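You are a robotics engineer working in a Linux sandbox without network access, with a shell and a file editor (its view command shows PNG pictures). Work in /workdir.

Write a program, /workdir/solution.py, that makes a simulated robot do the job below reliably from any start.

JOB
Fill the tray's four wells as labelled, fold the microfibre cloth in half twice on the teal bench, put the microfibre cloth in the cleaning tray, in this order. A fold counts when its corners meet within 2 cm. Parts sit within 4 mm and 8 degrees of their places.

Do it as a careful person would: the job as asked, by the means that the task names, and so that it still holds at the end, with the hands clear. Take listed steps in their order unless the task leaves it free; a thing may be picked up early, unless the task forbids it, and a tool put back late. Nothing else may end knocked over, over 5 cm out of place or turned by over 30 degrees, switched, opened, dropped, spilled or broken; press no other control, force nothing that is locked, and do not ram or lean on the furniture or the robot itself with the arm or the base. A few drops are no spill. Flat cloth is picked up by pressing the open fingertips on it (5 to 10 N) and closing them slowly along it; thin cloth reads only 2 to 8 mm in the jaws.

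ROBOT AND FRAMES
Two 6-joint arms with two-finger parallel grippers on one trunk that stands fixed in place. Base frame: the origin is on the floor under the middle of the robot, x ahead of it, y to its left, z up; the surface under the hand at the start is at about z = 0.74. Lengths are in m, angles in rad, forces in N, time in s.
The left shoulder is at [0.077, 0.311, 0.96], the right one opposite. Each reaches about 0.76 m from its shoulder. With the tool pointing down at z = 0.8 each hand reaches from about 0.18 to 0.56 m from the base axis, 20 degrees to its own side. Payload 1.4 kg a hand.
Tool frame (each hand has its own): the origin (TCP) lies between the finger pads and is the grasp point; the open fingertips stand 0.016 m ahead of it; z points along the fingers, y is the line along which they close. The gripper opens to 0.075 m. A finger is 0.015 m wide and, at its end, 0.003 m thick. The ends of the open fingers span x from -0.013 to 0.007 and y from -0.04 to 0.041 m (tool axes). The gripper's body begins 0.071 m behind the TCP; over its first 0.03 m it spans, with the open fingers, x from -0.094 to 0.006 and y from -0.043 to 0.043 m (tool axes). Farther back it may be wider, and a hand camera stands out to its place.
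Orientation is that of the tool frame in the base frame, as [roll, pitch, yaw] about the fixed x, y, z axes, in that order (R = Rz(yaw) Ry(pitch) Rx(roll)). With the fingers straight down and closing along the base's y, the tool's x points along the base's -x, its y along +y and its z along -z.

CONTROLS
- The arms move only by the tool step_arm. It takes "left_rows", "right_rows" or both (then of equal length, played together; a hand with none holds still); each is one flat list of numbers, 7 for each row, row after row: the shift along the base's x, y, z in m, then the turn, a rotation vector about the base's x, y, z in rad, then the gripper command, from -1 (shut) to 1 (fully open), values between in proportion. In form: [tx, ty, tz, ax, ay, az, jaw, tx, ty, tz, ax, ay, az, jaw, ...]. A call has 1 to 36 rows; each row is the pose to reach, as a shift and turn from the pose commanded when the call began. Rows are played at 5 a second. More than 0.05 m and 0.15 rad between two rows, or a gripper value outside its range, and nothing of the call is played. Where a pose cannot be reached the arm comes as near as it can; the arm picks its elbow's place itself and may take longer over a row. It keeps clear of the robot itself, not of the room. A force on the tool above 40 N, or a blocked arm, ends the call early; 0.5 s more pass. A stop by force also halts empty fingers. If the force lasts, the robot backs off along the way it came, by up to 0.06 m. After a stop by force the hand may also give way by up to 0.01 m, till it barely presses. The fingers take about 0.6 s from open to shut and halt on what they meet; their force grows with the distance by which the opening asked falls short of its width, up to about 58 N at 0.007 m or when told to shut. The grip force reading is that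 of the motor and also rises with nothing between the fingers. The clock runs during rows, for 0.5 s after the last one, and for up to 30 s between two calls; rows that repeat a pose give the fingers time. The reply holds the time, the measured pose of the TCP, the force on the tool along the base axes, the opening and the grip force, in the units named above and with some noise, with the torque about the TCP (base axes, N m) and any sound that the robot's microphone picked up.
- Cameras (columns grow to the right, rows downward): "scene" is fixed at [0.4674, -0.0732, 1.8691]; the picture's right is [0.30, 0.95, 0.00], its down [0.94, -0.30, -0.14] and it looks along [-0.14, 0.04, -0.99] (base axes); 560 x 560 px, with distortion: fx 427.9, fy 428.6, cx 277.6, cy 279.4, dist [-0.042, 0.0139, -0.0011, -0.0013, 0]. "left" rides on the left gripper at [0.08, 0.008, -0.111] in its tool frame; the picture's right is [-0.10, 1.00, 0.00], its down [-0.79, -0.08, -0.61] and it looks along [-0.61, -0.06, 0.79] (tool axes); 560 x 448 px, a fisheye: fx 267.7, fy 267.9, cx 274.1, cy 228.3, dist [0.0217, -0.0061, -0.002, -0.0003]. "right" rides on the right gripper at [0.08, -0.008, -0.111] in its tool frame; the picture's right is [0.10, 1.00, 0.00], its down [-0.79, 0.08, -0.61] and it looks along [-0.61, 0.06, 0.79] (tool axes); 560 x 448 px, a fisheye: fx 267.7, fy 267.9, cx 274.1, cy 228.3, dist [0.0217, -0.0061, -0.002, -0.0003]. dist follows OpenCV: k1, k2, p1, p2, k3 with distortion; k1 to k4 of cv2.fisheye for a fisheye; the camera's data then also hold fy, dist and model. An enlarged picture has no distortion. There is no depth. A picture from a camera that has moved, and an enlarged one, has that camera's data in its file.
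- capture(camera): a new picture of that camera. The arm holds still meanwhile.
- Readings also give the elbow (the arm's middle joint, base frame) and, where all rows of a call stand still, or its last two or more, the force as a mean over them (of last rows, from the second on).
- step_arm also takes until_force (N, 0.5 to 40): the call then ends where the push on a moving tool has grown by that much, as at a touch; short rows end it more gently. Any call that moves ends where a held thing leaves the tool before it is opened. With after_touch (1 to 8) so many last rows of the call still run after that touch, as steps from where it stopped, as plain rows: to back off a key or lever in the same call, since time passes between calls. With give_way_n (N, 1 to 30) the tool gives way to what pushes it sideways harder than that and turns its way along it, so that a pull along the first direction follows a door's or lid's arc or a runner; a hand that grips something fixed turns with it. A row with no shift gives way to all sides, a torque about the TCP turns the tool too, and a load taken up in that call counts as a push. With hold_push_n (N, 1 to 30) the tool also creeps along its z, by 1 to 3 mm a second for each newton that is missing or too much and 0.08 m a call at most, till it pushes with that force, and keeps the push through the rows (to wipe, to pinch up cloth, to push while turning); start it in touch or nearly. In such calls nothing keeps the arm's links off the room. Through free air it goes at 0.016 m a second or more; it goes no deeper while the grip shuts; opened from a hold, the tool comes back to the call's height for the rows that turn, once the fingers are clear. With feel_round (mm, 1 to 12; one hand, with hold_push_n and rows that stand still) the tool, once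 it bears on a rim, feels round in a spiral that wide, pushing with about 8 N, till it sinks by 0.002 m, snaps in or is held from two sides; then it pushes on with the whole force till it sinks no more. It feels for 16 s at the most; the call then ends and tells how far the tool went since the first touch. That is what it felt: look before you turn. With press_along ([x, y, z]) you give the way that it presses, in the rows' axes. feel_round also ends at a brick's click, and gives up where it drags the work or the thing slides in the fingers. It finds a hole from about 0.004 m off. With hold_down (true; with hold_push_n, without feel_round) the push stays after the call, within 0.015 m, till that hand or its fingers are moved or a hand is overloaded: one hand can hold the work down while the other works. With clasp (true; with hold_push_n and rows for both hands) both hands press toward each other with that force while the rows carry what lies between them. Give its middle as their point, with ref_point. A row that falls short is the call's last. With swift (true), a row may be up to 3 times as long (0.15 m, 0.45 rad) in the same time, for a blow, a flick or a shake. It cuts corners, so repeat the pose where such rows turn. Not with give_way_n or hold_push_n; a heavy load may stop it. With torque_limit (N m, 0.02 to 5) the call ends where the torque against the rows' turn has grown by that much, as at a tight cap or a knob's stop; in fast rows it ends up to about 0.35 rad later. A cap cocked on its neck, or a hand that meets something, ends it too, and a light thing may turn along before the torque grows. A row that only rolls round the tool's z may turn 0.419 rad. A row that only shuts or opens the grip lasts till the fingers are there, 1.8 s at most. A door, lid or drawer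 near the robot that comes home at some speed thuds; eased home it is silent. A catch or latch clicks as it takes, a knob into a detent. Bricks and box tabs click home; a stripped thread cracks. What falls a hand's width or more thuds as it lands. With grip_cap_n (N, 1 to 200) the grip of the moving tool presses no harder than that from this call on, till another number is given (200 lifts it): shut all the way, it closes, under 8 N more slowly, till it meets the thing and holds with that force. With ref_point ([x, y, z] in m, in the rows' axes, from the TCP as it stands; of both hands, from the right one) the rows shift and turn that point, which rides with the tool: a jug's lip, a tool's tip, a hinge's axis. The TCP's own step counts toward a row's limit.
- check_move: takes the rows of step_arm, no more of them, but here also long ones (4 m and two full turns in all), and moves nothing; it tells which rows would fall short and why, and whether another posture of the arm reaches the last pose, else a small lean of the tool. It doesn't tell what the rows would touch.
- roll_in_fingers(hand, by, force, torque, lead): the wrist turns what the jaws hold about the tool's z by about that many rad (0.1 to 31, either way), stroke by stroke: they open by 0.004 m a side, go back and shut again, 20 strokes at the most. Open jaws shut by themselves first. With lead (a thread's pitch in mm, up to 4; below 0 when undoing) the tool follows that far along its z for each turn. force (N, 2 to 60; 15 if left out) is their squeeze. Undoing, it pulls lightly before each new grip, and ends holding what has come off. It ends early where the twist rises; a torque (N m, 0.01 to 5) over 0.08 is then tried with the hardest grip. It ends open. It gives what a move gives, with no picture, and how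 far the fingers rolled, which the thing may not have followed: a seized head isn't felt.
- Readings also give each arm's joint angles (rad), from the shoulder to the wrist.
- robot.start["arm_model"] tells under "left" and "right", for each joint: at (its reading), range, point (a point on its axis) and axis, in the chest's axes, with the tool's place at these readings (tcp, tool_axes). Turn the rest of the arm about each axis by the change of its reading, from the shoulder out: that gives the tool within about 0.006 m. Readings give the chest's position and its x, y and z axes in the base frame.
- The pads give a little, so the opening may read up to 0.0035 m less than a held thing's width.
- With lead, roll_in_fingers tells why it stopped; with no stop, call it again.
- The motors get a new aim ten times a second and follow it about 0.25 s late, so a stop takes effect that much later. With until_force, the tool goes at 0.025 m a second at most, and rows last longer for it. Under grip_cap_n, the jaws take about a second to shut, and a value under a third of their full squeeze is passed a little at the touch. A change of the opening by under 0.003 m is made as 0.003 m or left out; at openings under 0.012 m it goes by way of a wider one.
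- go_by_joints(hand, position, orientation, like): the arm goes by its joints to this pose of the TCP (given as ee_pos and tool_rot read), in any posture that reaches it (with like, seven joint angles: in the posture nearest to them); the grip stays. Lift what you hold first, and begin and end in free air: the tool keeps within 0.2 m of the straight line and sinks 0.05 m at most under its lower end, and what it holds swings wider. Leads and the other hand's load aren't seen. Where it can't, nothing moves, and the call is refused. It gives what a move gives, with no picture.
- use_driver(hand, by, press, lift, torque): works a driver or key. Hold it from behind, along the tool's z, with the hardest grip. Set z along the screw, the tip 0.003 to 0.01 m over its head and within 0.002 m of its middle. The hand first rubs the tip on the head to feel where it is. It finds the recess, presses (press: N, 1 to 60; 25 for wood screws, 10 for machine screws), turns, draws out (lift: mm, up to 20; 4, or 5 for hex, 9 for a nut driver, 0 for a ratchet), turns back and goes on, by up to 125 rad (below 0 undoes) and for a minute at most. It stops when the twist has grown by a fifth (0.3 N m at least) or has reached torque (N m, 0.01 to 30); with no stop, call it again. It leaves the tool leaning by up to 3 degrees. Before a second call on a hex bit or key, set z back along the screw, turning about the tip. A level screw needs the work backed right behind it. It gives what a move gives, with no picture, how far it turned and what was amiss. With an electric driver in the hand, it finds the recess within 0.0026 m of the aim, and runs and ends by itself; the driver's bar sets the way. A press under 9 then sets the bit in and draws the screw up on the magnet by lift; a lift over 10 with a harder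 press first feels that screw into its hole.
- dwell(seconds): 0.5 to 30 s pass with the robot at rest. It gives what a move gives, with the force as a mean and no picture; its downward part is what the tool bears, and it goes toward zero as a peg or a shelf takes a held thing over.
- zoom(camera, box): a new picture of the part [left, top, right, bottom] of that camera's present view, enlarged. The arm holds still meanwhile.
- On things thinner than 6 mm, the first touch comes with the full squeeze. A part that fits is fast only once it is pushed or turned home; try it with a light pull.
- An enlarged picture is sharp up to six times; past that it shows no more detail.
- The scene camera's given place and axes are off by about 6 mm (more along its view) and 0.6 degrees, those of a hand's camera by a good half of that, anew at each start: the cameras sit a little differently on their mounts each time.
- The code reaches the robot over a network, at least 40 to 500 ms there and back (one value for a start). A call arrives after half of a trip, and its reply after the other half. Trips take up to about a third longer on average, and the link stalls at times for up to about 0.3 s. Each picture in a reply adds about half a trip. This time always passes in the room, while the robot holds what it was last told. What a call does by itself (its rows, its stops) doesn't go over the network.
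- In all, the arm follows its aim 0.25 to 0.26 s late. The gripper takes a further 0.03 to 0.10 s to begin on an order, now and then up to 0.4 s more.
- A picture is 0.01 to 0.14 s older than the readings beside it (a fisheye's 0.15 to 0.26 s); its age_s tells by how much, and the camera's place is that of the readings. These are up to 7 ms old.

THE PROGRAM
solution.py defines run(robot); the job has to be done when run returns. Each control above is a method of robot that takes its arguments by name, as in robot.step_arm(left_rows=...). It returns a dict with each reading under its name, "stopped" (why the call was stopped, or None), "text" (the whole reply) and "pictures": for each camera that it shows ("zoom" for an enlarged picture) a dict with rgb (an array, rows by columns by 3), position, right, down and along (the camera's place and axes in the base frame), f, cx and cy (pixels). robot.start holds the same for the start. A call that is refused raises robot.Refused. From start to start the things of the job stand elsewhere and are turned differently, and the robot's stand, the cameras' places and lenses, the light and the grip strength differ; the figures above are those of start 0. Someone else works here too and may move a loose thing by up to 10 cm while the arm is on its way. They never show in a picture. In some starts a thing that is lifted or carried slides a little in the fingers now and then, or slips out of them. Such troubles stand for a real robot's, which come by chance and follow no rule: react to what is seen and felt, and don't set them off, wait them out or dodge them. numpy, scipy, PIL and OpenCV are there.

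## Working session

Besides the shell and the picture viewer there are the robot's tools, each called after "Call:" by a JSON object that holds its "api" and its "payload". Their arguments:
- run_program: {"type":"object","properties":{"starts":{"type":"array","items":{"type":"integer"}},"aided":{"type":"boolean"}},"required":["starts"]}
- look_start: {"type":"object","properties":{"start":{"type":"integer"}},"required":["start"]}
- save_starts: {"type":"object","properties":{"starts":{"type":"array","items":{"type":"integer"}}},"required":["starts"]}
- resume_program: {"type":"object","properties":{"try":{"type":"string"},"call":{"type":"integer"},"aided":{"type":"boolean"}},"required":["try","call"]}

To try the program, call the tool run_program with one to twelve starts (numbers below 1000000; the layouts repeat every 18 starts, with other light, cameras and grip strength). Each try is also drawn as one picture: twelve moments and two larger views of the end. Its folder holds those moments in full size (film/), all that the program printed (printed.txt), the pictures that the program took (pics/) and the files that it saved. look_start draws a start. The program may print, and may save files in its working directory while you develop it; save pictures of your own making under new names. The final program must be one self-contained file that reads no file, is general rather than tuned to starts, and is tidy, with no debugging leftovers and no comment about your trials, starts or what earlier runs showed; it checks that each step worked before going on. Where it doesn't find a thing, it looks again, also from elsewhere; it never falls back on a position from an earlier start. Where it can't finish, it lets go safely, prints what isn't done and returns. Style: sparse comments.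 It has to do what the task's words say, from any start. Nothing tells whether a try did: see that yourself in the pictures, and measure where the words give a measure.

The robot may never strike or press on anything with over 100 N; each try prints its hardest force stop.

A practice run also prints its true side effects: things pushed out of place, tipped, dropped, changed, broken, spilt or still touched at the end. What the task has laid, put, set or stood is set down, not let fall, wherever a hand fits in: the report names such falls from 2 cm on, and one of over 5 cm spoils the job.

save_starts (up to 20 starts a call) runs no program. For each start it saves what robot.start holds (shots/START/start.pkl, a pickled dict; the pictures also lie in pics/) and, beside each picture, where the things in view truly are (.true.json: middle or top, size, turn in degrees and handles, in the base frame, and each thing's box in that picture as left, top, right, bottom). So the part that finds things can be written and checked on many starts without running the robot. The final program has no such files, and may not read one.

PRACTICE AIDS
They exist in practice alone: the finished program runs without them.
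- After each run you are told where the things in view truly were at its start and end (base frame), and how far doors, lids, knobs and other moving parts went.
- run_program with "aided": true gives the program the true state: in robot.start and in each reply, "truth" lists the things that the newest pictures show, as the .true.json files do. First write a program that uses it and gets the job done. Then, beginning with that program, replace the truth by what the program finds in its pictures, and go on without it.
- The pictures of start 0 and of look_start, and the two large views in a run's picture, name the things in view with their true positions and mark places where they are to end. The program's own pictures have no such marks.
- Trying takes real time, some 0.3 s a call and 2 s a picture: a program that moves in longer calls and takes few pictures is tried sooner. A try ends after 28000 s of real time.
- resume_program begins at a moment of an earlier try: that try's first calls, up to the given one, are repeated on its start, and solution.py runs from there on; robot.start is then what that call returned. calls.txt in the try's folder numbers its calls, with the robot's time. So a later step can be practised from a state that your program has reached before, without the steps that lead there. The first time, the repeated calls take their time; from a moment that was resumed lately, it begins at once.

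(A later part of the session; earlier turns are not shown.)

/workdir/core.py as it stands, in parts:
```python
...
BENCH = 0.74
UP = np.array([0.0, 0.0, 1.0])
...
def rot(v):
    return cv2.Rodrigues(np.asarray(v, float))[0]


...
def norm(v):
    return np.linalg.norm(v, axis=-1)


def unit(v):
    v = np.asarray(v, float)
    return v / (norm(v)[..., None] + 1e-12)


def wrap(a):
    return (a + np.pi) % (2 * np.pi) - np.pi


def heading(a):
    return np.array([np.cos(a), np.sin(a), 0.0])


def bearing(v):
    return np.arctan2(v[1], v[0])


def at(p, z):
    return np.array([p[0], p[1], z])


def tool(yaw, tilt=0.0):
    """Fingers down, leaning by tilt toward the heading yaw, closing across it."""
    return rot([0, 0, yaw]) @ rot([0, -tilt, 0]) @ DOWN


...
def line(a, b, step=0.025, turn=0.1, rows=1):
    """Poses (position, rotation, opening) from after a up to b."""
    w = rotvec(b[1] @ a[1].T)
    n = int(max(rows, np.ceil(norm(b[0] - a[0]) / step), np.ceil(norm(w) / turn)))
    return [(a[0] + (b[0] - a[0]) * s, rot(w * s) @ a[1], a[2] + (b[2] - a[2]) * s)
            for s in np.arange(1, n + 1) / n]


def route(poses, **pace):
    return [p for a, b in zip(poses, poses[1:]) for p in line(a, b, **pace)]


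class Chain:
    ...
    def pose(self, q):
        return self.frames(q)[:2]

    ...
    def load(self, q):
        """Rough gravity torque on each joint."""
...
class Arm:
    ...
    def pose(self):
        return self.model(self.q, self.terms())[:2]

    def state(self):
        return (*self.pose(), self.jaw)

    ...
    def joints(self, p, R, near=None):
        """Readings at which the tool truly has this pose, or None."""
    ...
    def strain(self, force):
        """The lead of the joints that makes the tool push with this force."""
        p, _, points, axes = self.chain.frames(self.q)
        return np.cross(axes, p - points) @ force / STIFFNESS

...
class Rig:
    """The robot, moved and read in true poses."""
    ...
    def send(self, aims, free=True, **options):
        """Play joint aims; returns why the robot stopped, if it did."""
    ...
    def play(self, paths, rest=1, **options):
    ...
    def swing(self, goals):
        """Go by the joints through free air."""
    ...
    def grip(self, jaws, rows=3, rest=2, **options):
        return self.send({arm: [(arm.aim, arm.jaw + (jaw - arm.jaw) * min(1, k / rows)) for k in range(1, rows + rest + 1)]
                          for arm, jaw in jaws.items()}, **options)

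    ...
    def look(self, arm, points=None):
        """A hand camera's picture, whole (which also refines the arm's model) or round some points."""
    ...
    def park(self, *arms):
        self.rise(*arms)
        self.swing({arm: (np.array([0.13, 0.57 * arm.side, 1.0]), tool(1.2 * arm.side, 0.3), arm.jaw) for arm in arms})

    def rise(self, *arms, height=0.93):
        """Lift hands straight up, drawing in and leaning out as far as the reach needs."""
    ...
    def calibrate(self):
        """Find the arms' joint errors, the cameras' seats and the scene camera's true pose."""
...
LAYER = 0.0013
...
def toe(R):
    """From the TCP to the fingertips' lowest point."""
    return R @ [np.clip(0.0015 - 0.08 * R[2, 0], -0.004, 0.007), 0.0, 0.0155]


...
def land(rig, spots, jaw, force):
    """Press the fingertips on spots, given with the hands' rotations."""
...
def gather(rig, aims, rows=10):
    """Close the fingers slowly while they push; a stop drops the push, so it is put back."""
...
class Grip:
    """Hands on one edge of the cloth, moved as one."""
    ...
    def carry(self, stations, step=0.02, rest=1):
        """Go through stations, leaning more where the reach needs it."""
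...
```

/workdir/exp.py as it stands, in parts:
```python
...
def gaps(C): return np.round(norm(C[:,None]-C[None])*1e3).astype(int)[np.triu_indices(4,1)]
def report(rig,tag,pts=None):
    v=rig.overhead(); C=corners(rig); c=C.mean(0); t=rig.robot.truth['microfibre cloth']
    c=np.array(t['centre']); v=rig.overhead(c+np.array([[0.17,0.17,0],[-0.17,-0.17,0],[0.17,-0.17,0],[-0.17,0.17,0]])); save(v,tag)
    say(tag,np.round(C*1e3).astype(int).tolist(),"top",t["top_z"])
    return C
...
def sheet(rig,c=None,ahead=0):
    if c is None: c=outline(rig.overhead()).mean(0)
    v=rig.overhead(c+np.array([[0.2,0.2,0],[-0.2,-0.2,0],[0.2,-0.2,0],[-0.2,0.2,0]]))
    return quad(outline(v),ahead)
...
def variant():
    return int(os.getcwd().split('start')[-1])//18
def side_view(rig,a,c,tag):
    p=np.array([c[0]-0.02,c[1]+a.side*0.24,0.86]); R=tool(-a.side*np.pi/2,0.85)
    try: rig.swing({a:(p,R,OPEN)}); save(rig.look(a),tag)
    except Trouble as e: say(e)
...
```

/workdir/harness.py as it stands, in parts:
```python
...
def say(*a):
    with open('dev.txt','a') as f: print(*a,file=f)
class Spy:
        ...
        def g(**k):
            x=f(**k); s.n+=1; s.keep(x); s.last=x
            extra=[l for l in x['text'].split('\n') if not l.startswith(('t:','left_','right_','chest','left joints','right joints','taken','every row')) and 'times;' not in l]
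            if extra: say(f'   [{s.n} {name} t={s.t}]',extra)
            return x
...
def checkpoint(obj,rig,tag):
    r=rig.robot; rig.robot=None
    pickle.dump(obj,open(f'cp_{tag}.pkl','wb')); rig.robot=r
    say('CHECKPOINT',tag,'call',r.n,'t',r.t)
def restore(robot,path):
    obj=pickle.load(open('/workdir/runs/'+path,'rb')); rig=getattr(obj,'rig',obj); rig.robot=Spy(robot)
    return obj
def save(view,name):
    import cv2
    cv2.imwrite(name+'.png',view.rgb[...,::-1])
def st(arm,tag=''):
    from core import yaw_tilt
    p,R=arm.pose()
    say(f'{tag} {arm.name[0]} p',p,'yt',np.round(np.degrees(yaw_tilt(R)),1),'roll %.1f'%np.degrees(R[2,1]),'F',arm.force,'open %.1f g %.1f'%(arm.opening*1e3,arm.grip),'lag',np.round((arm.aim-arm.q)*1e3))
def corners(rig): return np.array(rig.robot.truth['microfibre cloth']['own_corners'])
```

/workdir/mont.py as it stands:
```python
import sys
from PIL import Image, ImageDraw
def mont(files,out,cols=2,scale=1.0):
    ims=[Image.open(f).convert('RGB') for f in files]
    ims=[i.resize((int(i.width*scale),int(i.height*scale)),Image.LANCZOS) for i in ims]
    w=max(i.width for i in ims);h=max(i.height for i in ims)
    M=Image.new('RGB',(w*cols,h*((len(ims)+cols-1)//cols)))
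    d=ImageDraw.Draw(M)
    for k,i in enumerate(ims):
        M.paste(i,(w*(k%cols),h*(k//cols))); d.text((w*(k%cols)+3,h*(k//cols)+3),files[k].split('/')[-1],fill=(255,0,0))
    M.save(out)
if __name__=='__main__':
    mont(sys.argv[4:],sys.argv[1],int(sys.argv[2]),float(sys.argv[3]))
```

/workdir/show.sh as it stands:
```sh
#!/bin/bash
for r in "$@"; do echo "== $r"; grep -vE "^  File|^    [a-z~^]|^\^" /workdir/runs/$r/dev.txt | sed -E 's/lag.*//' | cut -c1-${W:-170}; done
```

View /workdir/tmp/m.png

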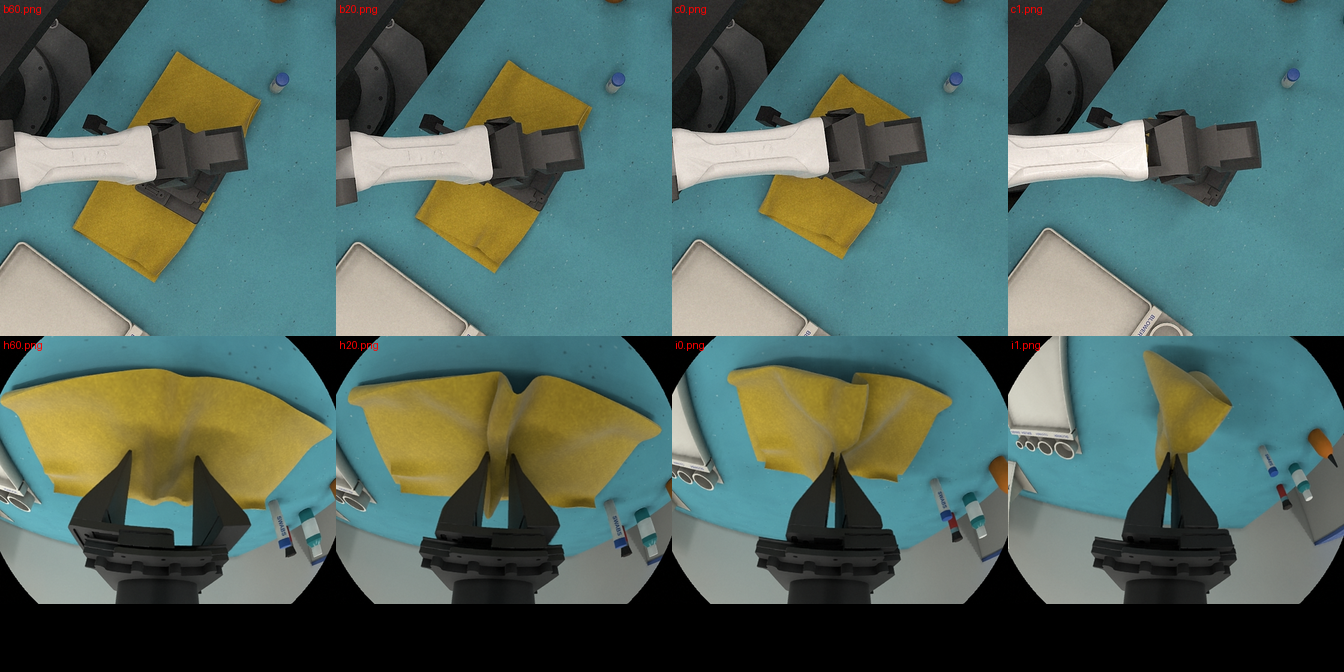

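```bash
cd /workdir; cat >> exp.py <<'EOF'
def lay(rig,pair,end,ahead,hang,roll=0.9,run=0.17,tag=None,last=0.012):
    u=heading(ahead)
    S=lambda s,h,r: np.r_[at(end,BENCH+h)+s*u,ahead,r]
    pair.carry([S(run,hang+0.02,0)])
    if tag: report(rig,tag+'0'); save(rig.look(list(pair.seats)[0]),tag+'h0')
    pair.carry([S(run-0.02,hang-0.005,0.1),S(run-0.08,hang-0.045,0.4)],0.012)
    if tag: report(rig,tag+'1'); save(rig.look(list(pair.seats)[0]),tag+'h1')
    pair.carry([S(0.02,0.04,roll),S(0,last,roll)],0.012)
    if tag: report(rig,tag+'2'); save(rig.look(list(pair.seats)[0]),tag+'h2')
def let_go(rig,pair,w=0.016):
    arms=list(pair.seats)
    rig.play({a:line(a.state(),(a.pose()[0]+w/2*abs(a.pose()[1][2,1])*UP,a.pose()[1],w),rows=4) for a in arms},rest=2)
    back=-heading(pair.station[3])
    rig.play({a:route([a.state(),(a.pose()[0]-0.03*a.pose()[1][:,2]+0.02*back,a.pose()[1],w),(a.pose()[0]-0.03*a.pose()[1][:,2]+0.03*back+0.08*UP,a.pose()[1],w)],step=0.012) for a in arms})
EOF
cat > solution.py <<'EOF'
import sys; sys.path.insert(0,'/workdir')
from exp import *
from core import *
d=np.radians
@guarded
def run(robot):
    rig=restore(robot,'016_start1/cp_f1.pkl')
    L,Rr=rig.arms; w=0.074
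    C=report(rig,'a0')
    ey=unit(C[3]-C[2]); ex=np.cross(ey,UP); yaw=bearing(ex)
    G={Rr:(at((C[2]+C[3])/2-0.08*ex,BENCH+2*LAYER),tool(yaw,d(12)))}
    rig.swing({a:(at(g[0],0.89),g[1],w) for a,g in G.items()})
    aims=land(rig,G,w,9); st(Rr,'press')
    gather(rig,aims,12); rig.grip({Rr:0},1,2,free=False); st(Rr,'shut'); report(rig,'b')
    ah=yaw+np.pi/2
    pair=Grip(rig,[Rr],ah); m=pair.station[:3]
    pair.carry([np.r_[m+0.17*UP,ah,0]],0.012); st(Rr,'up')
    lay(rig,pair,m-0.13*ey,ah,0.145,tag='l'); st(Rr,'laid')
    let_go(rig,pair); save(rig.look(Rr),'r')
    rig.park(Rr); C=report(rig,'e'); say(gaps(C))
    side_view(rig,L,C.mean(0)-0.05*ex-0.05*ey,'side')
    checkpoint(rig,rig,'f2')
EOF
```

```text
(no output)
```

Call:
{"api": "resume_program", "payload": {"try": "016_start1", "call": 71, "aided": true}}

```text
start 1: the program ran to its end; ended at 208 s after 31 calls; force stops 0; side effects: none; picture: runs/025_start1/film.png
truly, at the start (base frame, m): air blower middle [0.397, 0.367, 0.792], turned -165.0 degrees; screen cleaner middle [0.509, 0.387, 0.794], turned -177.0 degrees; dust brush middle [0.598, 0.407, 0.781], turned 33.0 degrees; swab tube middle [0.481, 0.241, 0.779], turned -53.0 degrees; microfibre cloth middle [0.521, 0.056, 0.742], its own corners [[0.339, 0.185, 0.741], [0.389, -0.124, 0.741], [0.703, -0.069, 0.741], [0.652, 0.231, 0.741]], 99% lying open; teal bench top [0.598, -0.275, 0.74], turned -90.0 degrees; tray top [0.413, -0.265, 0.744], turned -90.0 degrees; cleaning tray middle [0.45, -0.265, 0.754], turned -90.0 degrees
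truly, at the end (base frame, m): air blower middle [0.397, 0.367, 0.792], turned -165.0 degrees; screen cleaner middle [0.509, 0.387, 0.794], turned -177.0 degrees; dust brush middle [0.598, 0.407, 0.781], turned 33.0 degrees; swab tube middle [0.481, 0.241, 0.779], turned -53.0 degrees; microfibre cloth middle [0.436, -0.016, 0.747], its own corners [[0.519, 0.052, 0.758], [0.499, 0.023, 0.741], [0.487, 0.077, 0.741], [0.49, 0.077, 0.742]], 27% lying open; teal bench top [0.598, -0.275, 0.74], turned -90.0 degrees; tray top [0.413, -0.265, 0.744], turned -90.0 degrees; bridge bar middle [0.314, -0.665, 0.745], turned -90.0 degrees; thumb nut middle [0.37, -0.665, 0.747], turned 0.0 degrees; white phone middle [0.383, -0.54, 0.745], turned -90.0 degrees; thumb nut middle [0.428, -0.665, 0.747], turned 0.0 degrees; pressure plate middle [0.383, -0.79, 0.748], turned -90.0 degrees
```

```bash
cd /workdir; ./show.sh 025_start1; cd runs/025_start1; python ../../mont.py /workdir/tmp/m.png 4 0.6 lh0.png lh1.png lh2.png r.png b.png l2.png e.png side.png
```

```text
== 025_start1
a0 [[474, 209, 760], [504, -96, 757], [508, -105, 741], [477, 209, 741]] top 0.76
press r p [0.4168 0.0471 0.761 ] yt [ 5.9 12. ] roll 0.3 F [-3.1 -5.5 12. ] open 74.0 g 0.1 
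shut r p [0.4172 0.0553 0.761 ] yt [ 6.1 12.8] roll 1.1 F [-2.6 -2.5 11.5] open 8.1 g 12.7 
b [[474, 191, 760], [500, -69, 756], [503, -84, 741], [475, 199, 741]] top 0.785
up r p [0.4176 0.0525 0.918 ] yt [ 5.8 11.9] roll 5.6 F [4.3 6.7 0.7] open 2.9 g 50.2 
l0 [[497, 108, 781], [459, 64, 778], [467, 94, 749], [469, 105, 751]] top 0.933
l1 [[505, 106, 753], [475, 44, 741], [472, 98, 741], [469, 107, 741]] top 0.863
l2 [[518, 52, 759], [499, 23, 741], [487, 76, 741], [490, 77, 743]] top 0.777
laid r p [ 0.4357 -0.0858  0.7686] yt [ 8.3 25.2] roll 45.6 F [-3.1  0.1  2.9] open 2.9 g 49.5 
e [[519, 52, 758], [499, 23, 741], [487, 77, 741], [490, 77, 742]] top 0.776
[39 44 41 55 55  3]
CHECKPOINT f2 call 31 t 207.4
```

View /workdir/tmp/m.png

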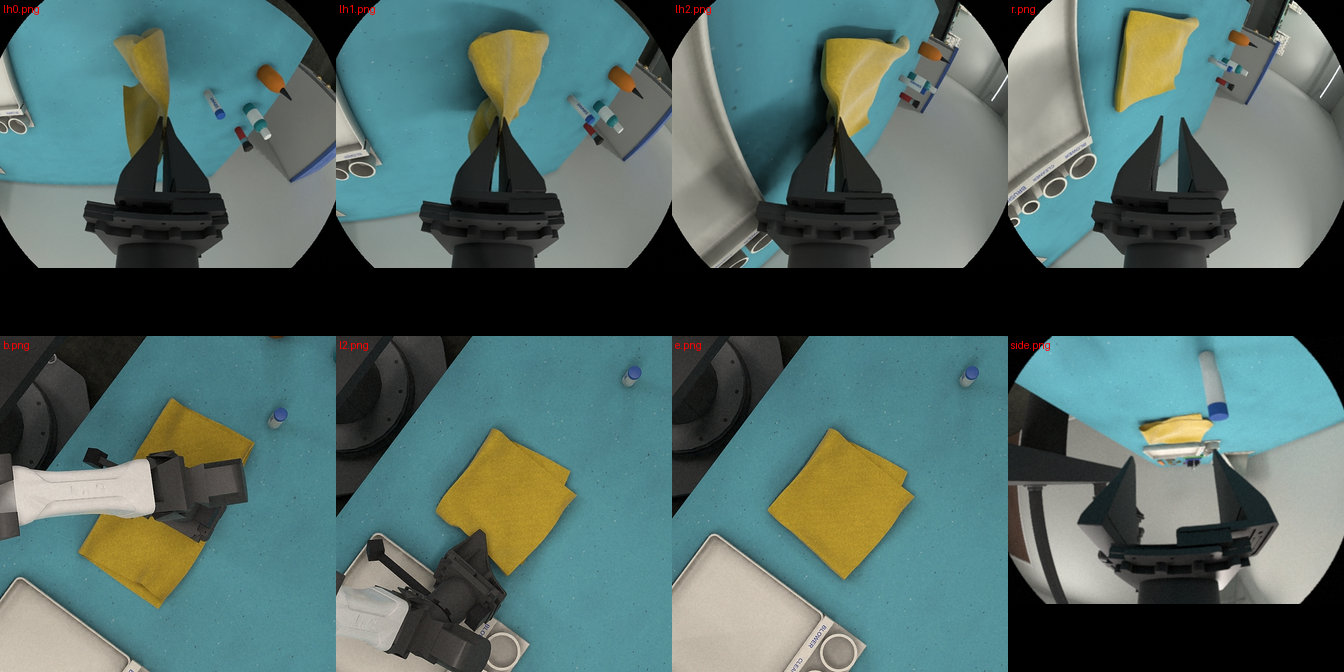

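```bash
cd /workdir; python - <<'EOF'
import json,glob
for n in range(18):
    T=json.load(open(glob.glob(f'shots/{n}/pics/*scene*.true.json')[0]))['things']
    t={x['name']:x for x in T}
    c=t['microfibre cloth']; b=t['teal bench']
    print(n,'cloth',c.get('centre'),'tray',t['cleaning tray']['centre'][:2],'bench',b.get('top') or b.get('centre'),b.get('size'),[ [round(v,2) for v in t[k]['centre'][:2]] for k in ('air blower','screen cleaner','dust brush','swab tube') if k in t])
EOF
grep -n "" runs/009_start*/dev.txt | head -30 | cut -c1-200; ls runs | tail -40 | tr '\n' ' '
```

```text
0 cloth [0.491, -0.045, 0.742] tray [0.45, -0.365] bench [0.598, -0.375, 0.74] [1.5, 0.68] [[0.46, 0.3], [0.41, 0.22], [0.69, 0.18], [0.5, 0.14]]
1 cloth [0.521, 0.056, 0.742] tray [0.45, -0.265] bench [0.598, -0.275, 0.74] [1.5, 0.68] [[0.4, 0.37], [0.51, 0.39], [0.6, 0.41], [0.48, 0.24]]
2 cloth [0.389, 0.001, 0.742] tray [0.35, -0.315] bench [0.498, -0.325, 0.74] [1.5, 0.68] [[0.34, 0.21], [0.29, 0.29], [0.24, 0.39], [0.24, 0.26]]
3 cloth [0.541, -0.017, 0.742] tray [0.5, -0.315] bench [0.648, -0.325, 0.74] [1.5, 0.68] [[0.48, 0.3], [0.52, 0.18], [0.58, 0.19], [0.46, 0.19]]
4 cloth [0.447, 0.114, 0.742] tray [0.35, -0.215] bench [0.498, -0.225, 0.74] [1.5, 0.68] [[0.4, 0.41], [0.25, 0.41], [0.32, 0.31], [0.26, 0.28]]
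5 cloth [0.51, 0.041, 0.742] tray [0.45, -0.265] bench [0.598, -0.275, 0.74] [1.5, 0.68] [[0.61, 0.3], [0.43, 0.42], [0.45, 0.23], [0.48, 0.3]]
6 cloth [0.552, 0.0, 0.742] tray [0.5, -0.315] bench [0.648, -0.325, 0.74] [1.5, 0.68] [[0.38, 0.31], [0.46, 0.3], [0.71, 0.33], [0.42, 0.19]]
7 cloth [0.516, 0.047, 0.742] tray [0.45, -0.265] bench [0.598, -0.275, 0.74] [1.5, 0.68] [[0.56, 0.32], [0.61, 0.39], [0.35, 0.23], [0.36, 0.3]]
8 cloth [0.428, 0.105, 0.742] tray [0.35, -0.215] bench [0.498, -0.225, 0.74] [1.5, 0.68] [[0.38, 0.44], [0.41, 0.37], [0.31, 0.46], [0.24, 0.3]]
9 cloth [0.496, 0.052, 0.742] tray [0.45, -0.265] bench [0.598, -0.275, 0.74] [1.5, 0.68] [[0.42, 0.23], [0.47, 0.34], [0.49, 0.4], [0.32, 0.21]]
10 cloth [0.441, 0.057, 0.742] tray [0.35, -0.265] bench [0.498, -0.275, 0.74] [1.5, 0.68] [[0.2, 0.4], [0.43, 0.35], [0.33, 0.34], [0.25, 0.23]]
11 cloth [0.398, 0.103, 0.742] tray [0.35, -0.215] bench [0.498, -0.225, 0.74] [1.5, 0.68] [[0.44, 0.44], [0.27, 0.49], [0.25, 0.43], [0.23, 0.33]]
12 cloth [0.565, 0.003, 0.742] tray [0.5, -0.315] bench [0.648, -0.325, 0.74] [1.5, 0.68] [[0.65, 0.35], [0.37, 0.38], [0.42, 0.29], [0.4, 0.22]]
13 cloth [0.448, 0.062, 0.742] tray [0.45, -0.265] bench [0.598, -0.275, 0.74] [1.5, 0.68] [[0.43, 0.34], [0.5, 0.27], [0.64, 0.37], [0.43, 0.24]]
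14 cloth [0.489, -0.041, 0.742] tray [0.45, -0.365] bench [0.598, -0.375, 0.74] [1.5, 0.68] [[0.58, 0.35], [0.35, 0.28], [0.62, 0.18], [0.49, 0.25]]
15 cloth [0.502, -0.039, 0.742] tray [0.45, -0.365] bench [0.598, -0.375, 0.74] [1.5, 0.68] [[0.67, 0.27], [0.45, 0.27], [0.3, 0.26], [0.46, 0.15]]
16 cloth [0.442, 0.031, 0.742] tray [0.45, -0.265] bench [0.598, -0.275, 0.74] [1.5, 0.68] [[0.4, 0.34], [0.62, 0.38], [0.34, 0.36], [0.42, 0.25]]
17 cloth [0.494, 0.062, 0.742] tray [0.45, -0.265] bench [0.598, -0.275, 0.74] [1.5, 0.68] [[0.56, 0.26], [0.4, 0.38], [0.32, 0.4], [0.28, 0.22]]
1:a0 corners [[0.31, 0.091, 0.741], [0.353, -0.218, 0.741], [0.668, -0.17, 0.741], [0.623, 0.131, 0.741]] gaps [312 443 316 319 441 304] top 0.753 open 0.99 {}
2:down l p [0.4661 0.0935 0.7586] yt [-82.2   0.2] roll -0.5 F [-0.4  0.7  3.4] open 30.0 g 0.1 lag [ 10.  37.   4. -25. -13. -10.]
3:down r p [ 0.5059 -0.1765  0.7586] yt [98.3 -0.2] roll 0.3 F [0.4 0.2 2.9] open 29.2 g 0.1 lag [  7.  32.  12. -24.  20.  15.]
4:press l p [0.4657 0.0933 0.757 ] yt [-82.2   0.2] roll -0.6 F [-2.5  2.5 10.7] open 30.0 g 0.1 lag [ 10.  73.  21. -37. -37. -10.]
5:press r p [ 0.5053 -0.1763  0.7571] yt [98.4 -0.5] roll 0.2 F [ 1.2  0.7 10.3] open 29.2 g 0.0 lag [  4.  69.  26. -21. -14.  15.]
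6:pinch l p [0.4678 0.0926 0.757 ] yt [-82.5   0.1] roll -0.1 F [-0.7  1.7 11.3] open 8.5 g 25.0 lag [  9.  70.  27. -35. -43.  -6.]
7:pinch r p [ 0.5066 -0.1759  0.7566] yt [98.5 -0.9] roll -0.0 F [-1.1  0.3 11. ] open 8.9 g 25.8 lag [  2.  65.  30. -18. -22.  13.]
8:a1 corners [[0.332, 0.101, 0.741], [0.379, -0.215, 0.741], [0.66, -0.179, 0.741], [0.615, 0.135, 0.741]] gaps [319 431 285 283 422 317] top 0.764 open 0.92 {}
9:a2 corners [[0.407, 0.111, 0.755], [0.417, -0.205, 0.757], [0.451, -0.211, 0.754], [0.413, 0.102, 0.754]] gaps [316 325  11  35 307 315] top 0.908 open 0.13 {}
10:hang l p [0.4004 0.0822 0.914 ] yt [-81.8  -0.6] roll -0.3 F [ 0.  -0.3 -3. ] open 8.1 g 24.3 lag [  8. -41. -18.  21.  12.  11.]
11:hang r p [ 0.437  -0.1877  0.9144] yt [98.1 -0.6] roll 1.2 F [ 4.3  1.4 -0.2] open 8.5 g 24.3 lag [  8. -39.  18.  17. -21.  13.]
12:a3 corners [[0.372, 0.108, 0.741], [0.399, -0.203, 0.741], [0.447, -0.203, 0.741], [0.397, 0.103, 0.741]] gaps [312 320  25  48 306 310] top 0.77 open 0.49 {}
13:laid l p [0.2584 0.0644 0.767 ] yt [-82.1  -0.2] roll 0.3 F [2.8 0.6 9.2] open 1.9 g 56.2 lag [ 13.  26.  25. -39. -29.  21.]
14:laid r p [ 0.3058 -0.2073  0.7705] yt [98.5 -0.7] roll -2.9 F [2.7 0.7 3.6] open 1.9 g 56.4 lag [ 11.  -6.  18. -11.  -6.  22.]
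15:a4 corners [[0.359, 0.111, 0.741], [0.4, -0.2, 0.741], [0.441, -0.201, 0.741], [0.379, 0.107, 0.741]] gaps [314 323  20  41 308 314] top 0.769 open 0.5 {}
16:CHECKPOINT f1 call 35 t 93.8
006_start14 006_start17 006_start20 006_start4 006_start7 007_start14 008_start14 009_start14 010_start14 011_start14 012_start14 013_start14 014_start1 014_start11 014_start4 014_start7 015_start1 016_start1 017_start1 018_start1 019_start109 019_start19 019_start37 019_start55 019_start73 019_start91 020_start19 020_start37 020_start55 020_start73 021_start16 021_start4 022_start16 022_start4 023_start22 023_start28 023_start40 023_start46 024_start1 025_start1 
```

```bash
cd /workdir; cat >> exp.py <<'EOF'
d=np.radians
def frame(C):
    ey=unit(C[0]-C[1]+C[3]-C[2]); ey=unit(at(ey,0)); return C.mean(0),np.cross(ey,UP),ey
def natural(a,p,tilts=(0.1,0.2,0.3,0.45,0.6,0.75)):
    for t in tilts:
        R=tool(bearing(p-a.shoulder),t)
        if a.joints(p+0.07*UP+0.02*unit(at(p-a.shoulder,0)),R) is not None: return R
def predrag(rig,C,goal,yaw=0.0,force=5):
    c,ex,ey=frame(C); L,Rr=rig.arms
    turn=wrap(yaw-bearing(ex))
    T=lambda p,s: at(c+(at(goal,c[2])-c)*s+rot(turn*s*UP)@(p-c),p[2])
    depth=0.03
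    while min(T(C[k]+depth*ex,s)[0] for k in (0,1) for s in (0,1))<0.29: depth+=0.01
    spots={L:at(C[0]+depth*ex-0.03*ey,BENCH+LAYER),Rr:at(C[1]+depth*ex+0.03*ey,BENCH+LAYER)}
    G={a:(p,tool(0,0.12)) for a,p in spots.items()}
    rig.swing({a:(at(g[0],0.86),g[1],0.0) for a,g in G.items()})
    land(rig,G,0.0,force)
    n=int(max(norm(T(p,1)-p) for p in spots.values())/0.008)+2
    aims={}
    for a,p in spots.items():
        P,R=a.pose(); push=a.strain(-force*UP)
        path=a.aims([(P+T(p,s)-p,R,0.0) for s in np.arange(1,n+1)/n])
        aims[a]=[(q+push,j) for q,j in path+path[-1:]*2]
    rig.send(aims,free=False)
    for a in spots: st(a,'dragged')
    rig.rise(*rig.arms,height=0.86)
def halves(rig,tag,ex):
    C=corners(rig); out=[]
    for a,(n,f) in zip(rig.arms,((0,3),(1,2))):
        p,R=a.pose(); p=p+toe(R); out+=[(p-C[n])@ex,(C[f]-p)@ex]
    say(tag,'halves near/far L,R',np.round(np.array(out)*1e3))
def fold1(rig,C,w,force,inset=0.04,xf=0.37,tag='f',roll=0.8):
    c,ex,ey=frame(C); L,Rr=rig.arms; yaw=bearing(ex)
    G={L:(at((C[0]+C[3])/2-inset*ey,BENCH+LAYER),tool(yaw-np.pi/2,d(8))),Rr:(at((C[1]+C[2])/2+inset*ey,BENCH+LAYER),tool(yaw+np.pi/2,d(8)))}
    rig.swing({a:(at(g[0],0.86),g[1],w) for a,g in G.items()})
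    aims=land(rig,G,w,force)
    for a in G: st(a,'press')
    report(rig,tag+'p'); halves(rig,'pressed',ex)
    gather(rig,aims,10); rig.grip({a:0 for a in G},1,2,free=False)
    for a in G: st(a,'shut')
    report(rig,tag+'g'); halves(rig,'gathered',ex)
    pair=Grip(rig,list(G),yaw); m=pair.station[:3]
    pair.carry([np.r_[m+0.165*UP,yaw,0]],0.015); report(rig,tag+'u')
    lay(rig,pair,np.array([xf,m[1],0]),yaw,0.145,roll=roll,run=0.16); report(rig,tag+'l')
    let_go(rig,pair); rig.park(*rig.arms); C=report(rig,tag+'e'); say('FOLD1 near-far L',np.round((C[0]-C[3])*1e3),'R',np.round((C[1]-C[2])*1e3))
EOF
cat > solution.py <<'EOF'
import sys; sys.path.insert(0,'/workdir')
from exp import *
@guarded
def run(robot):
    rig=Rig(Spy(robot)); rig.calibrate(); rig.park(*rig.arms)
    w,force=[(0.045,8),(0.06,8),(0.074,8)][variant()%3]
    C=sheet(rig); report(rig,'a')
    tray=np.array(rig.robot.truth['cleaning tray']['centre'])
    goal=np.array([max(0.42,tray[0]-0.192+0.18),max(0.03,tray[1]+0.31),0])
    predrag(rig,C,goal); rig.park(*rig.arms); report(rig,'b'); C=sheet(rig); say('goal',goal,C.mean(0))
    checkpoint(rig,rig,'flat')
    fold1(rig,C,w,force)
    checkpoint(rig,rig,'f1')
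EOF
```

```text
(no output)
```

Call:
{"api": "run_program", "payload": {"starts": [2,20,38,4,22,40], "aided": true}}

```text
start 2: the program ran to its end; ended at 152 s after 73 calls; force stops 0; side effects: none; picture: runs/026_start2/film.png
truly, at the start (base frame, m): air blower middle [0.344, 0.215, 0.792], turned -28.0 degrees; screen cleaner middle [0.293, 0.291, 0.794], turned 150.0 degrees; dust brush middle [0.243, 0.389, 0.781], turned -7.0 degrees; swab tube middle [0.242, 0.263, 0.779], turned -93.0 degrees; microfibre cloth middle [0.389, 0.001, 0.742], its own corners [[0.207, 0.129, 0.741], [0.257, -0.179, 0.741], [0.571, -0.124, 0.741], [0.519, 0.177, 0.741]], 99% lying open; teal bench top [0.498, -0.325, 0.74], turned -90.0 degrees; tray top [0.313, -0.315, 0.744], turned -90.0 degrees; cleaning tray middle [0.35, -0.315, 0.754], turned -90.0 degrees
truly, at the end (base frame, m): air blower middle [0.344, 0.215, 0.792], turned -28.0 degrees; screen cleaner middle [0.293, 0.291, 0.794], turned 150.0 degrees; dust brush middle [0.243, 0.389, 0.781], turned -7.0 degrees; swab tube middle [0.242, 0.263, 0.779], turned -93.0 degrees; microfibre cloth middle [0.433, 0.021, 0.742], its own corners [[0.511, 0.184, 0.741], [0.509, -0.135, 0.741], [0.491, -0.146, 0.741], [0.512, 0.167, 0.742]], 53% lying open; teal bench top [0.498, -0.325, 0.74], turned -90.0 degrees; tray top [0.313, -0.315, 0.744], turned -90.0 degrees; white phone middle [0.283, -0.59, 0.745], turned -90.0 degrees; bridge bar middle [0.214, -0.715, 0.745], turned -90.0 degrees; thumb nut middle [0.27, -0.715, 0.747], turned 0.0 degrees; thumb nut middle [0.328, -0.715, 0.747], turned 0.0 degrees; green pad middle [0.423, -0.55, 0.744], turned 0.0 degrees; pressure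 plate middle [0.283, -0.84, 0.748], turned -90.0 degrees; cleaning tray middle [0.35, -0.315, 0.754], turned -90.0 degrees

start 20: the program ran to its end; ended at 147 s after 71 calls; force stops 0; side effects: none; picture: runs/026_start20/film.png
truly, at the start (base frame, m): air blower middle [0.344, 0.215, 0.792], turned -28.0 degrees; screen cleaner middle [0.293, 0.291, 0.794], turned 150.0 degrees; dust brush middle [0.243, 0.389, 0.781], turned -7.0 degrees; swab tube middle [0.242, 0.263, 0.779], turned -93.0 degrees; microfibre cloth middle [0.389, 0.001, 0.742], its own corners [[0.207, 0.129, 0.741], [0.257, -0.179, 0.741], [0.571, -0.124, 0.741], [0.519, 0.177, 0.741]], 99% lying open; teal bench top [0.498, -0.325, 0.74], turned -90.0 degrees; tray top [0.313, -0.315, 0.744], turned -90.0 degrees; cleaning tray middle [0.35, -0.315, 0.754], turned -90.0 degrees
truly, at the end (base frame, m): air blower middle [0.344, 0.215, 0.792], turned -28.0 degrees; screen cleaner middle [0.293, 0.291, 0.794], turned 150.0 degrees; dust brush middle [0.243, 0.389, 0.781], turned -7.0 degrees; swab tube middle [0.242, 0.263, 0.779], turned -93.0 degrees; microfibre cloth middle [0.424, 0.024, 0.744], its own corners [[0.486, 0.192, 0.741], [0.488, -0.124, 0.741], [0.494, -0.139, 0.741], [0.493, 0.175, 0.742]], 48% lying open; teal bench top [0.498, -0.325, 0.74], turned -90.0 degrees; tray top [0.313, -0.315, 0.744], turned -90.0 degrees; white phone middle [0.283, -0.59, 0.745], turned -90.0 degrees; bridge bar middle [0.214, -0.715, 0.745], turned -90.0 degrees; thumb nut middle [0.27, -0.715, 0.747], turned 0.0 degrees; thumb nut middle [0.328, -0.715, 0.747], turned 0.0 degrees; green pad middle [0.423, -0.55, 0.744], turned 0.0 degrees; pressure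 plate middle [0.283, -0.84, 0.748], turned -90.0 degrees; cleaning tray middle [0.35, -0.315, 0.754], turned -90.0 degrees

start 38: the program ran to its end; ended at 136 s after 74 calls; force stops 0; side effects: none; picture: runs/026_start38/film.png
truly, at the start (base frame, m): air blower middle [0.344, 0.215, 0.792], turned -28.0 degrees; screen cleaner middle [0.293, 0.291, 0.794], turned 150.0 degrees; dust brush middle [0.243, 0.389, 0.781], turned -7.0 degrees; swab tube middle [0.242, 0.263, 0.779], turned -93.0 degrees; microfibre cloth middle [0.389, 0.001, 0.742], its own corners [[0.207, 0.129, 0.741], [0.257, -0.179, 0.741], [0.571, -0.124, 0.741], [0.519, 0.177, 0.741]], 99% lying open; teal bench top [0.498, -0.325, 0.74], turned -90.0 degrees; tray top [0.313, -0.315, 0.744], turned -90.0 degrees; cleaning tray middle [0.35, -0.315, 0.754], turned -90.0 degrees
truly, at the end (base frame, m): air blower middle [0.344, 0.215, 0.792], turned -28.0 degrees; screen cleaner middle [0.293, 0.291, 0.794], turned 150.0 degrees; dust brush middle [0.243, 0.389, 0.781], turned -7.0 degrees; swab tube middle [0.242, 0.263, 0.779], turned -93.0 degrees; microfibre cloth middle [0.409, 0.021, 0.743], its own corners [[0.433, 0.193, 0.741], [0.506, -0.117, 0.741], [0.508, -0.127, 0.742], [0.459, 0.186, 0.742]], 50% lying open; teal bench top [0.498, -0.325, 0.74], turned -90.0 degrees; tray top [0.313, -0.315, 0.744], turned -90.0 degrees; white phone middle [0.283, -0.59, 0.745], turned -90.0 degrees; bridge bar middle [0.214, -0.715, 0.745], turned -90.0 degrees; thumb nut middle [0.27, -0.715, 0.747], turned 0.0 degrees; thumb nut middle [0.328, -0.715, 0.747], turned 0.0 degrees; green pad middle [0.423, -0.55, 0.744], turned 0.0 degrees; pressure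 plate middle [0.283, -0.84, 0.748], turned -90.0 degrees; cleaning tray middle [0.35, -0.315, 0.754], turned -90.0 degrees

start 4: the program ran to its end; ended at 120 s after 74 calls; force stops 0; side effects: none; picture: runs/026_start4/film.png
truly, at the start (base frame, m): air blower middle [0.396, 0.413, 0.792], turned -144.0 degrees; screen cleaner middle [0.246, 0.412, 0.794], turned 70.0 degrees; dust brush middle [0.322, 0.306, 0.781], turned 153.0 degrees; swab tube middle [0.263, 0.275, 0.779], turned -58.0 degrees; microfibre cloth middle [0.447, 0.114, 0.742], its own corners [[0.288, 0.27, 0.741], [0.288, -0.043, 0.741], [0.607, -0.039, 0.741], [0.604, 0.266, 0.741]], 98% lying open; teal bench top [0.498, -0.225, 0.74], turned -90.0 degrees; tray top [0.313, -0.215, 0.744], turned -90.0 degrees; cleaning tray middle [0.35, -0.215, 0.754], turned -90.0 degrees
truly, at the end (base frame, m): air blower middle [0.396, 0.413, 0.792], turned -144.0 degrees; screen cleaner middle [0.246, 0.412, 0.794], turned 70.0 degrees; dust brush middle [0.322, 0.306, 0.781], turned 153.0 degrees; swab tube middle [0.263, 0.275, 0.779], turned -58.0 degrees; microfibre cloth middle [0.432, 0.109, 0.742], its own corners [[0.505, 0.272, 0.741], [0.48, -0.038, 0.741], [0.501, -0.05, 0.752], [0.507, 0.263, 0.743]], 51% lying open; teal bench top [0.498, -0.225, 0.74], turned -90.0 degrees; tray top [0.313, -0.215, 0.744], turned -90.0 degrees; bridge bar middle [0.214, -0.615, 0.745], turned -90.0 degrees; thumb nut middle [0.27, -0.615, 0.747], turned 0.0 degrees; white phone middle [0.283, -0.49, 0.745], turned -90.0 degrees; thumb nut middle [0.328, -0.615, 0.747], turned 0.0 degrees; pressure plate middle [0.283, -0.74, 0.748], turned -90.0 degrees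; green pad middle [0.423, -0.45, 0.744], turned 0.0 degrees; red pad middle [0.423, -0.78, 0.744], turned 0.0 degrees

start 22: the program ran to its end; ended at 148 s after 76 calls; force stops 0; side effects: none; picture: runs/026_start22/film.png
truly, at the start (base frame, m): air blower middle [0.396, 0.413, 0.792], turned -144.0 degrees; screen cleaner middle [0.246, 0.412, 0.794], turned 70.0 degrees; dust brush middle [0.322, 0.306, 0.781], turned 153.0 degrees; swab tube middle [0.263, 0.275, 0.779], turned -58.0 degrees; microfibre cloth middle [0.447, 0.114, 0.742], its own corners [[0.288, 0.27, 0.741], [0.288, -0.043, 0.741], [0.607, -0.039, 0.741], [0.604, 0.266, 0.741]], 98% lying open; teal bench top [0.498, -0.225, 0.74], turned -90.0 degrees; tray top [0.313, -0.215, 0.744], turned -90.0 degrees; cleaning tray middle [0.35, -0.215, 0.754], turned -90.0 degrees
truly, at the end (base frame, m): air blower middle [0.396, 0.413, 0.792], turned -144.0 degrees; screen cleaner middle [0.246, 0.412, 0.794], turned 70.0 degrees; dust brush middle [0.322, 0.306, 0.781], turned 153.0 degrees; swab tube middle [0.263, 0.275, 0.779], turned -58.0 degrees; microfibre cloth middle [0.425, 0.113, 0.743], its own corners [[0.48, 0.282, 0.741], [0.496, -0.027, 0.741], [0.494, -0.045, 0.76], [0.489, 0.268, 0.742]], 50% lying open; teal bench top [0.498, -0.225, 0.74], turned -90.0 degrees; tray top [0.313, -0.215, 0.744], turned -90.0 degrees; bridge bar middle [0.214, -0.615, 0.745], turned -90.0 degrees; thumb nut middle [0.27, -0.615, 0.747], turned 0.0 degrees; white phone middle [0.283, -0.49, 0.745], turned -90.0 degrees; thumb nut middle [0.328, -0.615, 0.747], turned 0.0 degrees; pressure plate middle [0.283, -0.74, 0.748], turned -90.0 degrees; green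 pad middle [0.423, -0.45, 0.744], turned 0.0 degrees; red pad middle [0.423, -0.78, 0.744], turned 0.0 degrees

start 40: the program ran to its end; ended at 116 s after 74 calls; force stops 0; side effects: none; picture: runs/026_start40/film.png
truly, at the start (base frame, m): air blower middle [0.396, 0.413, 0.792], turned -144.0 degrees; screen cleaner middle [0.246, 0.412, 0.794], turned 70.0 degrees; dust brush middle [0.322, 0.306, 0.781], turned 153.0 degrees; swab tube middle [0.263, 0.275, 0.779], turned -58.0 degrees; microfibre cloth middle [0.447, 0.114, 0.742], its own corners [[0.288, 0.27, 0.741], [0.288, -0.043, 0.741], [0.607, -0.039, 0.741], [0.604, 0.266, 0.741]], 98% lying open; teal bench top [0.498, -0.225, 0.74], turned -90.0 degrees; tray top [0.313, -0.215, 0.744], turned -90.0 degrees; cleaning tray middle [0.35, -0.215, 0.754], turned -90.0 degrees
truly, at the end (base frame, m): air blower middle [0.396, 0.413, 0.792], turned -144.0 degrees; screen cleaner middle [0.246, 0.412, 0.794], turned 70.0 degrees; dust brush middle [0.322, 0.306, 0.781], turned 153.0 degrees; swab tube middle [0.263, 0.275, 0.779], turned -58.0 degrees; microfibre cloth middle [0.423, 0.108, 0.742], its own corners [[0.492, 0.266, 0.741], [0.5, -0.048, 0.741], [0.501, -0.049, 0.743], [0.492, 0.265, 0.743]], 47% lying open; teal bench top [0.498, -0.225, 0.74], turned -90.0 degrees; tray top [0.313, -0.215, 0.744], turned -90.0 degrees; bridge bar middle [0.214, -0.615, 0.745], turned -90.0 degrees; thumb nut middle [0.27, -0.615, 0.747], turned 0.0 degrees; white phone middle [0.283, -0.49, 0.745], turned -90.0 degrees; thumb nut middle [0.328, -0.615, 0.747], turned 0.0 degrees; pressure plate middle [0.283, -0.74, 0.748], turned -90.0 degrees; green pad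 middle [0.423, -0.45, 0.744], turned 0.0 degrees; red pad middle [0.423, -0.78, 0.744], turned 0.0 degrees
```

```bash
cd /workdir; for s in 2 20 38 4 22 40; do echo == $s; grep -E "^(goal|pressed|gathered|fu|FOLD|shut|   \[)" runs/026_start$s/dev.txt | sed -E 's/lag.*//' | cut -c1-150; done; python mont.py tmp/m.png 6 0.42 $(for t in b fg fe; do for s in 2 20 38 4 22 40; do echo runs/026_start$s/$t.png; done; done)
```

```text
== 2
goal [0.42 0.03 0.  ] [0.411  0.0229 0.741 ]
pressed halves near/far L,R [153. 154. 157. 155.]
shut l p [0.4082 0.1375 0.758 ] yt [-89.1   6.9] roll 0.3 F [-0.6  0.9 13.4] open 2.6 g 11.7 
shut r p [ 0.4133 -0.0914  0.7582] yt [90.9  8.3] roll -0.0 F [-0.1  0.8 13.6] open 2.6 g 14.6 
gathered halves near/far L,R [142. 142. 138. 114.]
fu [[402, 182, 757], [380, -130, 765], [413, -147, 786], [420, 165, 758]] top 0.919
FOLD1 near-far L [-1. 17. -1.] R [18. 11.  0.]
== 20
goal [0.42 0.03 0.  ] [0.4071 0.0208 0.741 ]
pressed halves near/far L,R [153. 153. 157. 157.]
shut l p [0.4069 0.1347 0.758 ] yt [-88.4   8.4] roll -0.0 F [-2.3 -1.4 14.5] open 2.5 g 55.8 
shut r p [ 0.4157 -0.0914  0.7587] yt [89.6  7.3] roll -1.4 F [-2.4 -1.5 10.8] open 2.1 g 55.8 
gathered halves near/far L,R [126. 126. 138. 115.]
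fu [[404, 190, 784], [373, -111, 765], [415, -140, 785], [409, 168, 780]] top 0.926
FOLD1 near-far L [-7. 17. -1.] R [-6. 15.  0.]
== 38
goal [0.42 0.03 0.  ] [0.4011 0.0226 0.741 ]
pressed halves near/far L,R [133. 135. 162. 155.]
shut l p [0.3965 0.1366 0.7585] yt [-86.2   8. ] roll 0.2 F [-0.6 -0.3 13.6] open 3.1 g 40.7 
shut r p [ 0.4119 -0.0906  0.7588] yt [93.5  7.6] roll -0.6 F [-4.1 -0.5 10.7] open 2.4 g 55.5 
gathered halves near/far L,R [ 98. 104. 129. 125.]
fu [[390, 192, 811], [404, -122, 772], [424, -132, 774], [392, 171, 797]] top 0.935
FOLD1 near-far L [-26.   7.  -1.] R [-2. 10. -1.]
== 4
goal [0.42  0.095 0.   ] [0.4303 0.1093 0.741 ]
pressed halves near/far L,R [155. 160. 162. 155.]
   [56 step_arm t=85.4] ['stopped in row 10 (left hand): the held thing left the tool; the commanded pose is now the measured one']
shut l p [0.4262 0.2222 0.7579] yt [-89.3   6.8] roll 0.3 F [ 1.3 -0.3 14.7] open 2.0 g 57.0 
shut r p [0.434  0.0006 0.7596] yt [90.7  8.6] roll 0.3 F [-4.3 -2.6  9.6] open 2.0 g 57.2 
gathered halves near/far L,R [139. 142. 136. 117.]
fu [[409, 273, 762], [388, -28, 747], [423, -50, 766], [421, 257, 758]] top 0.917
FOLD1 near-far L [-2.  9. -2.] R [-21.  12. -11.]
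== 22
goal [0.42  0.095 0.   ] [0.4307 0.1109 0.741 ]
pressed halves near/far L,R [157. 159. 157. 162.]
shut l p [0.4274 0.2201 0.758 ] yt [-87.6   8.4] roll -0.1 F [-3.3  0.1 12. ] open 2.5 g 56.8 
shut r p [0.4309 0.0011 0.7601] yt [92.1  7. ] roll -0.3 F [-1.8 -1.3 14. ] open 5.1 g 9.0 
gathered halves near/far L,R [121. 118. 133. 129.]
fu [[409, 274, 784], [384, -14, 750], [421, -41, 772], [431, 262, 780]] top 0.92
FOLD1 near-far L [-9. 14. -1.] R [  2.  18. -19.]
== 40
goal [0.42  0.095 0.   ] [0.4288 0.1061 0.741 ]
pressed halves near/far L,R [156. 158. 160. 159.]
shut l p [0.4262 0.2192 0.7582] yt [-89.6   7.2] roll -0.1 F [-0.4 -0.6 12.5] open 2.4 g 57.4 
shut r p [ 0.4272 -0.007   0.7595] yt [90.4  7.6] roll 0.4 F [ 0.3  0.  14.7] open 2.4 g 57.0 
gathered halves near/far L,R [123. 124. 121. 125.]
fu [[418, 264, 779], [423, -38, 769], [431, -42, 771], [432, 257, 778]] top 0.92
FOLD1 near-far L [ 0.  1. -2.] R [-1.  1. -2.]
```

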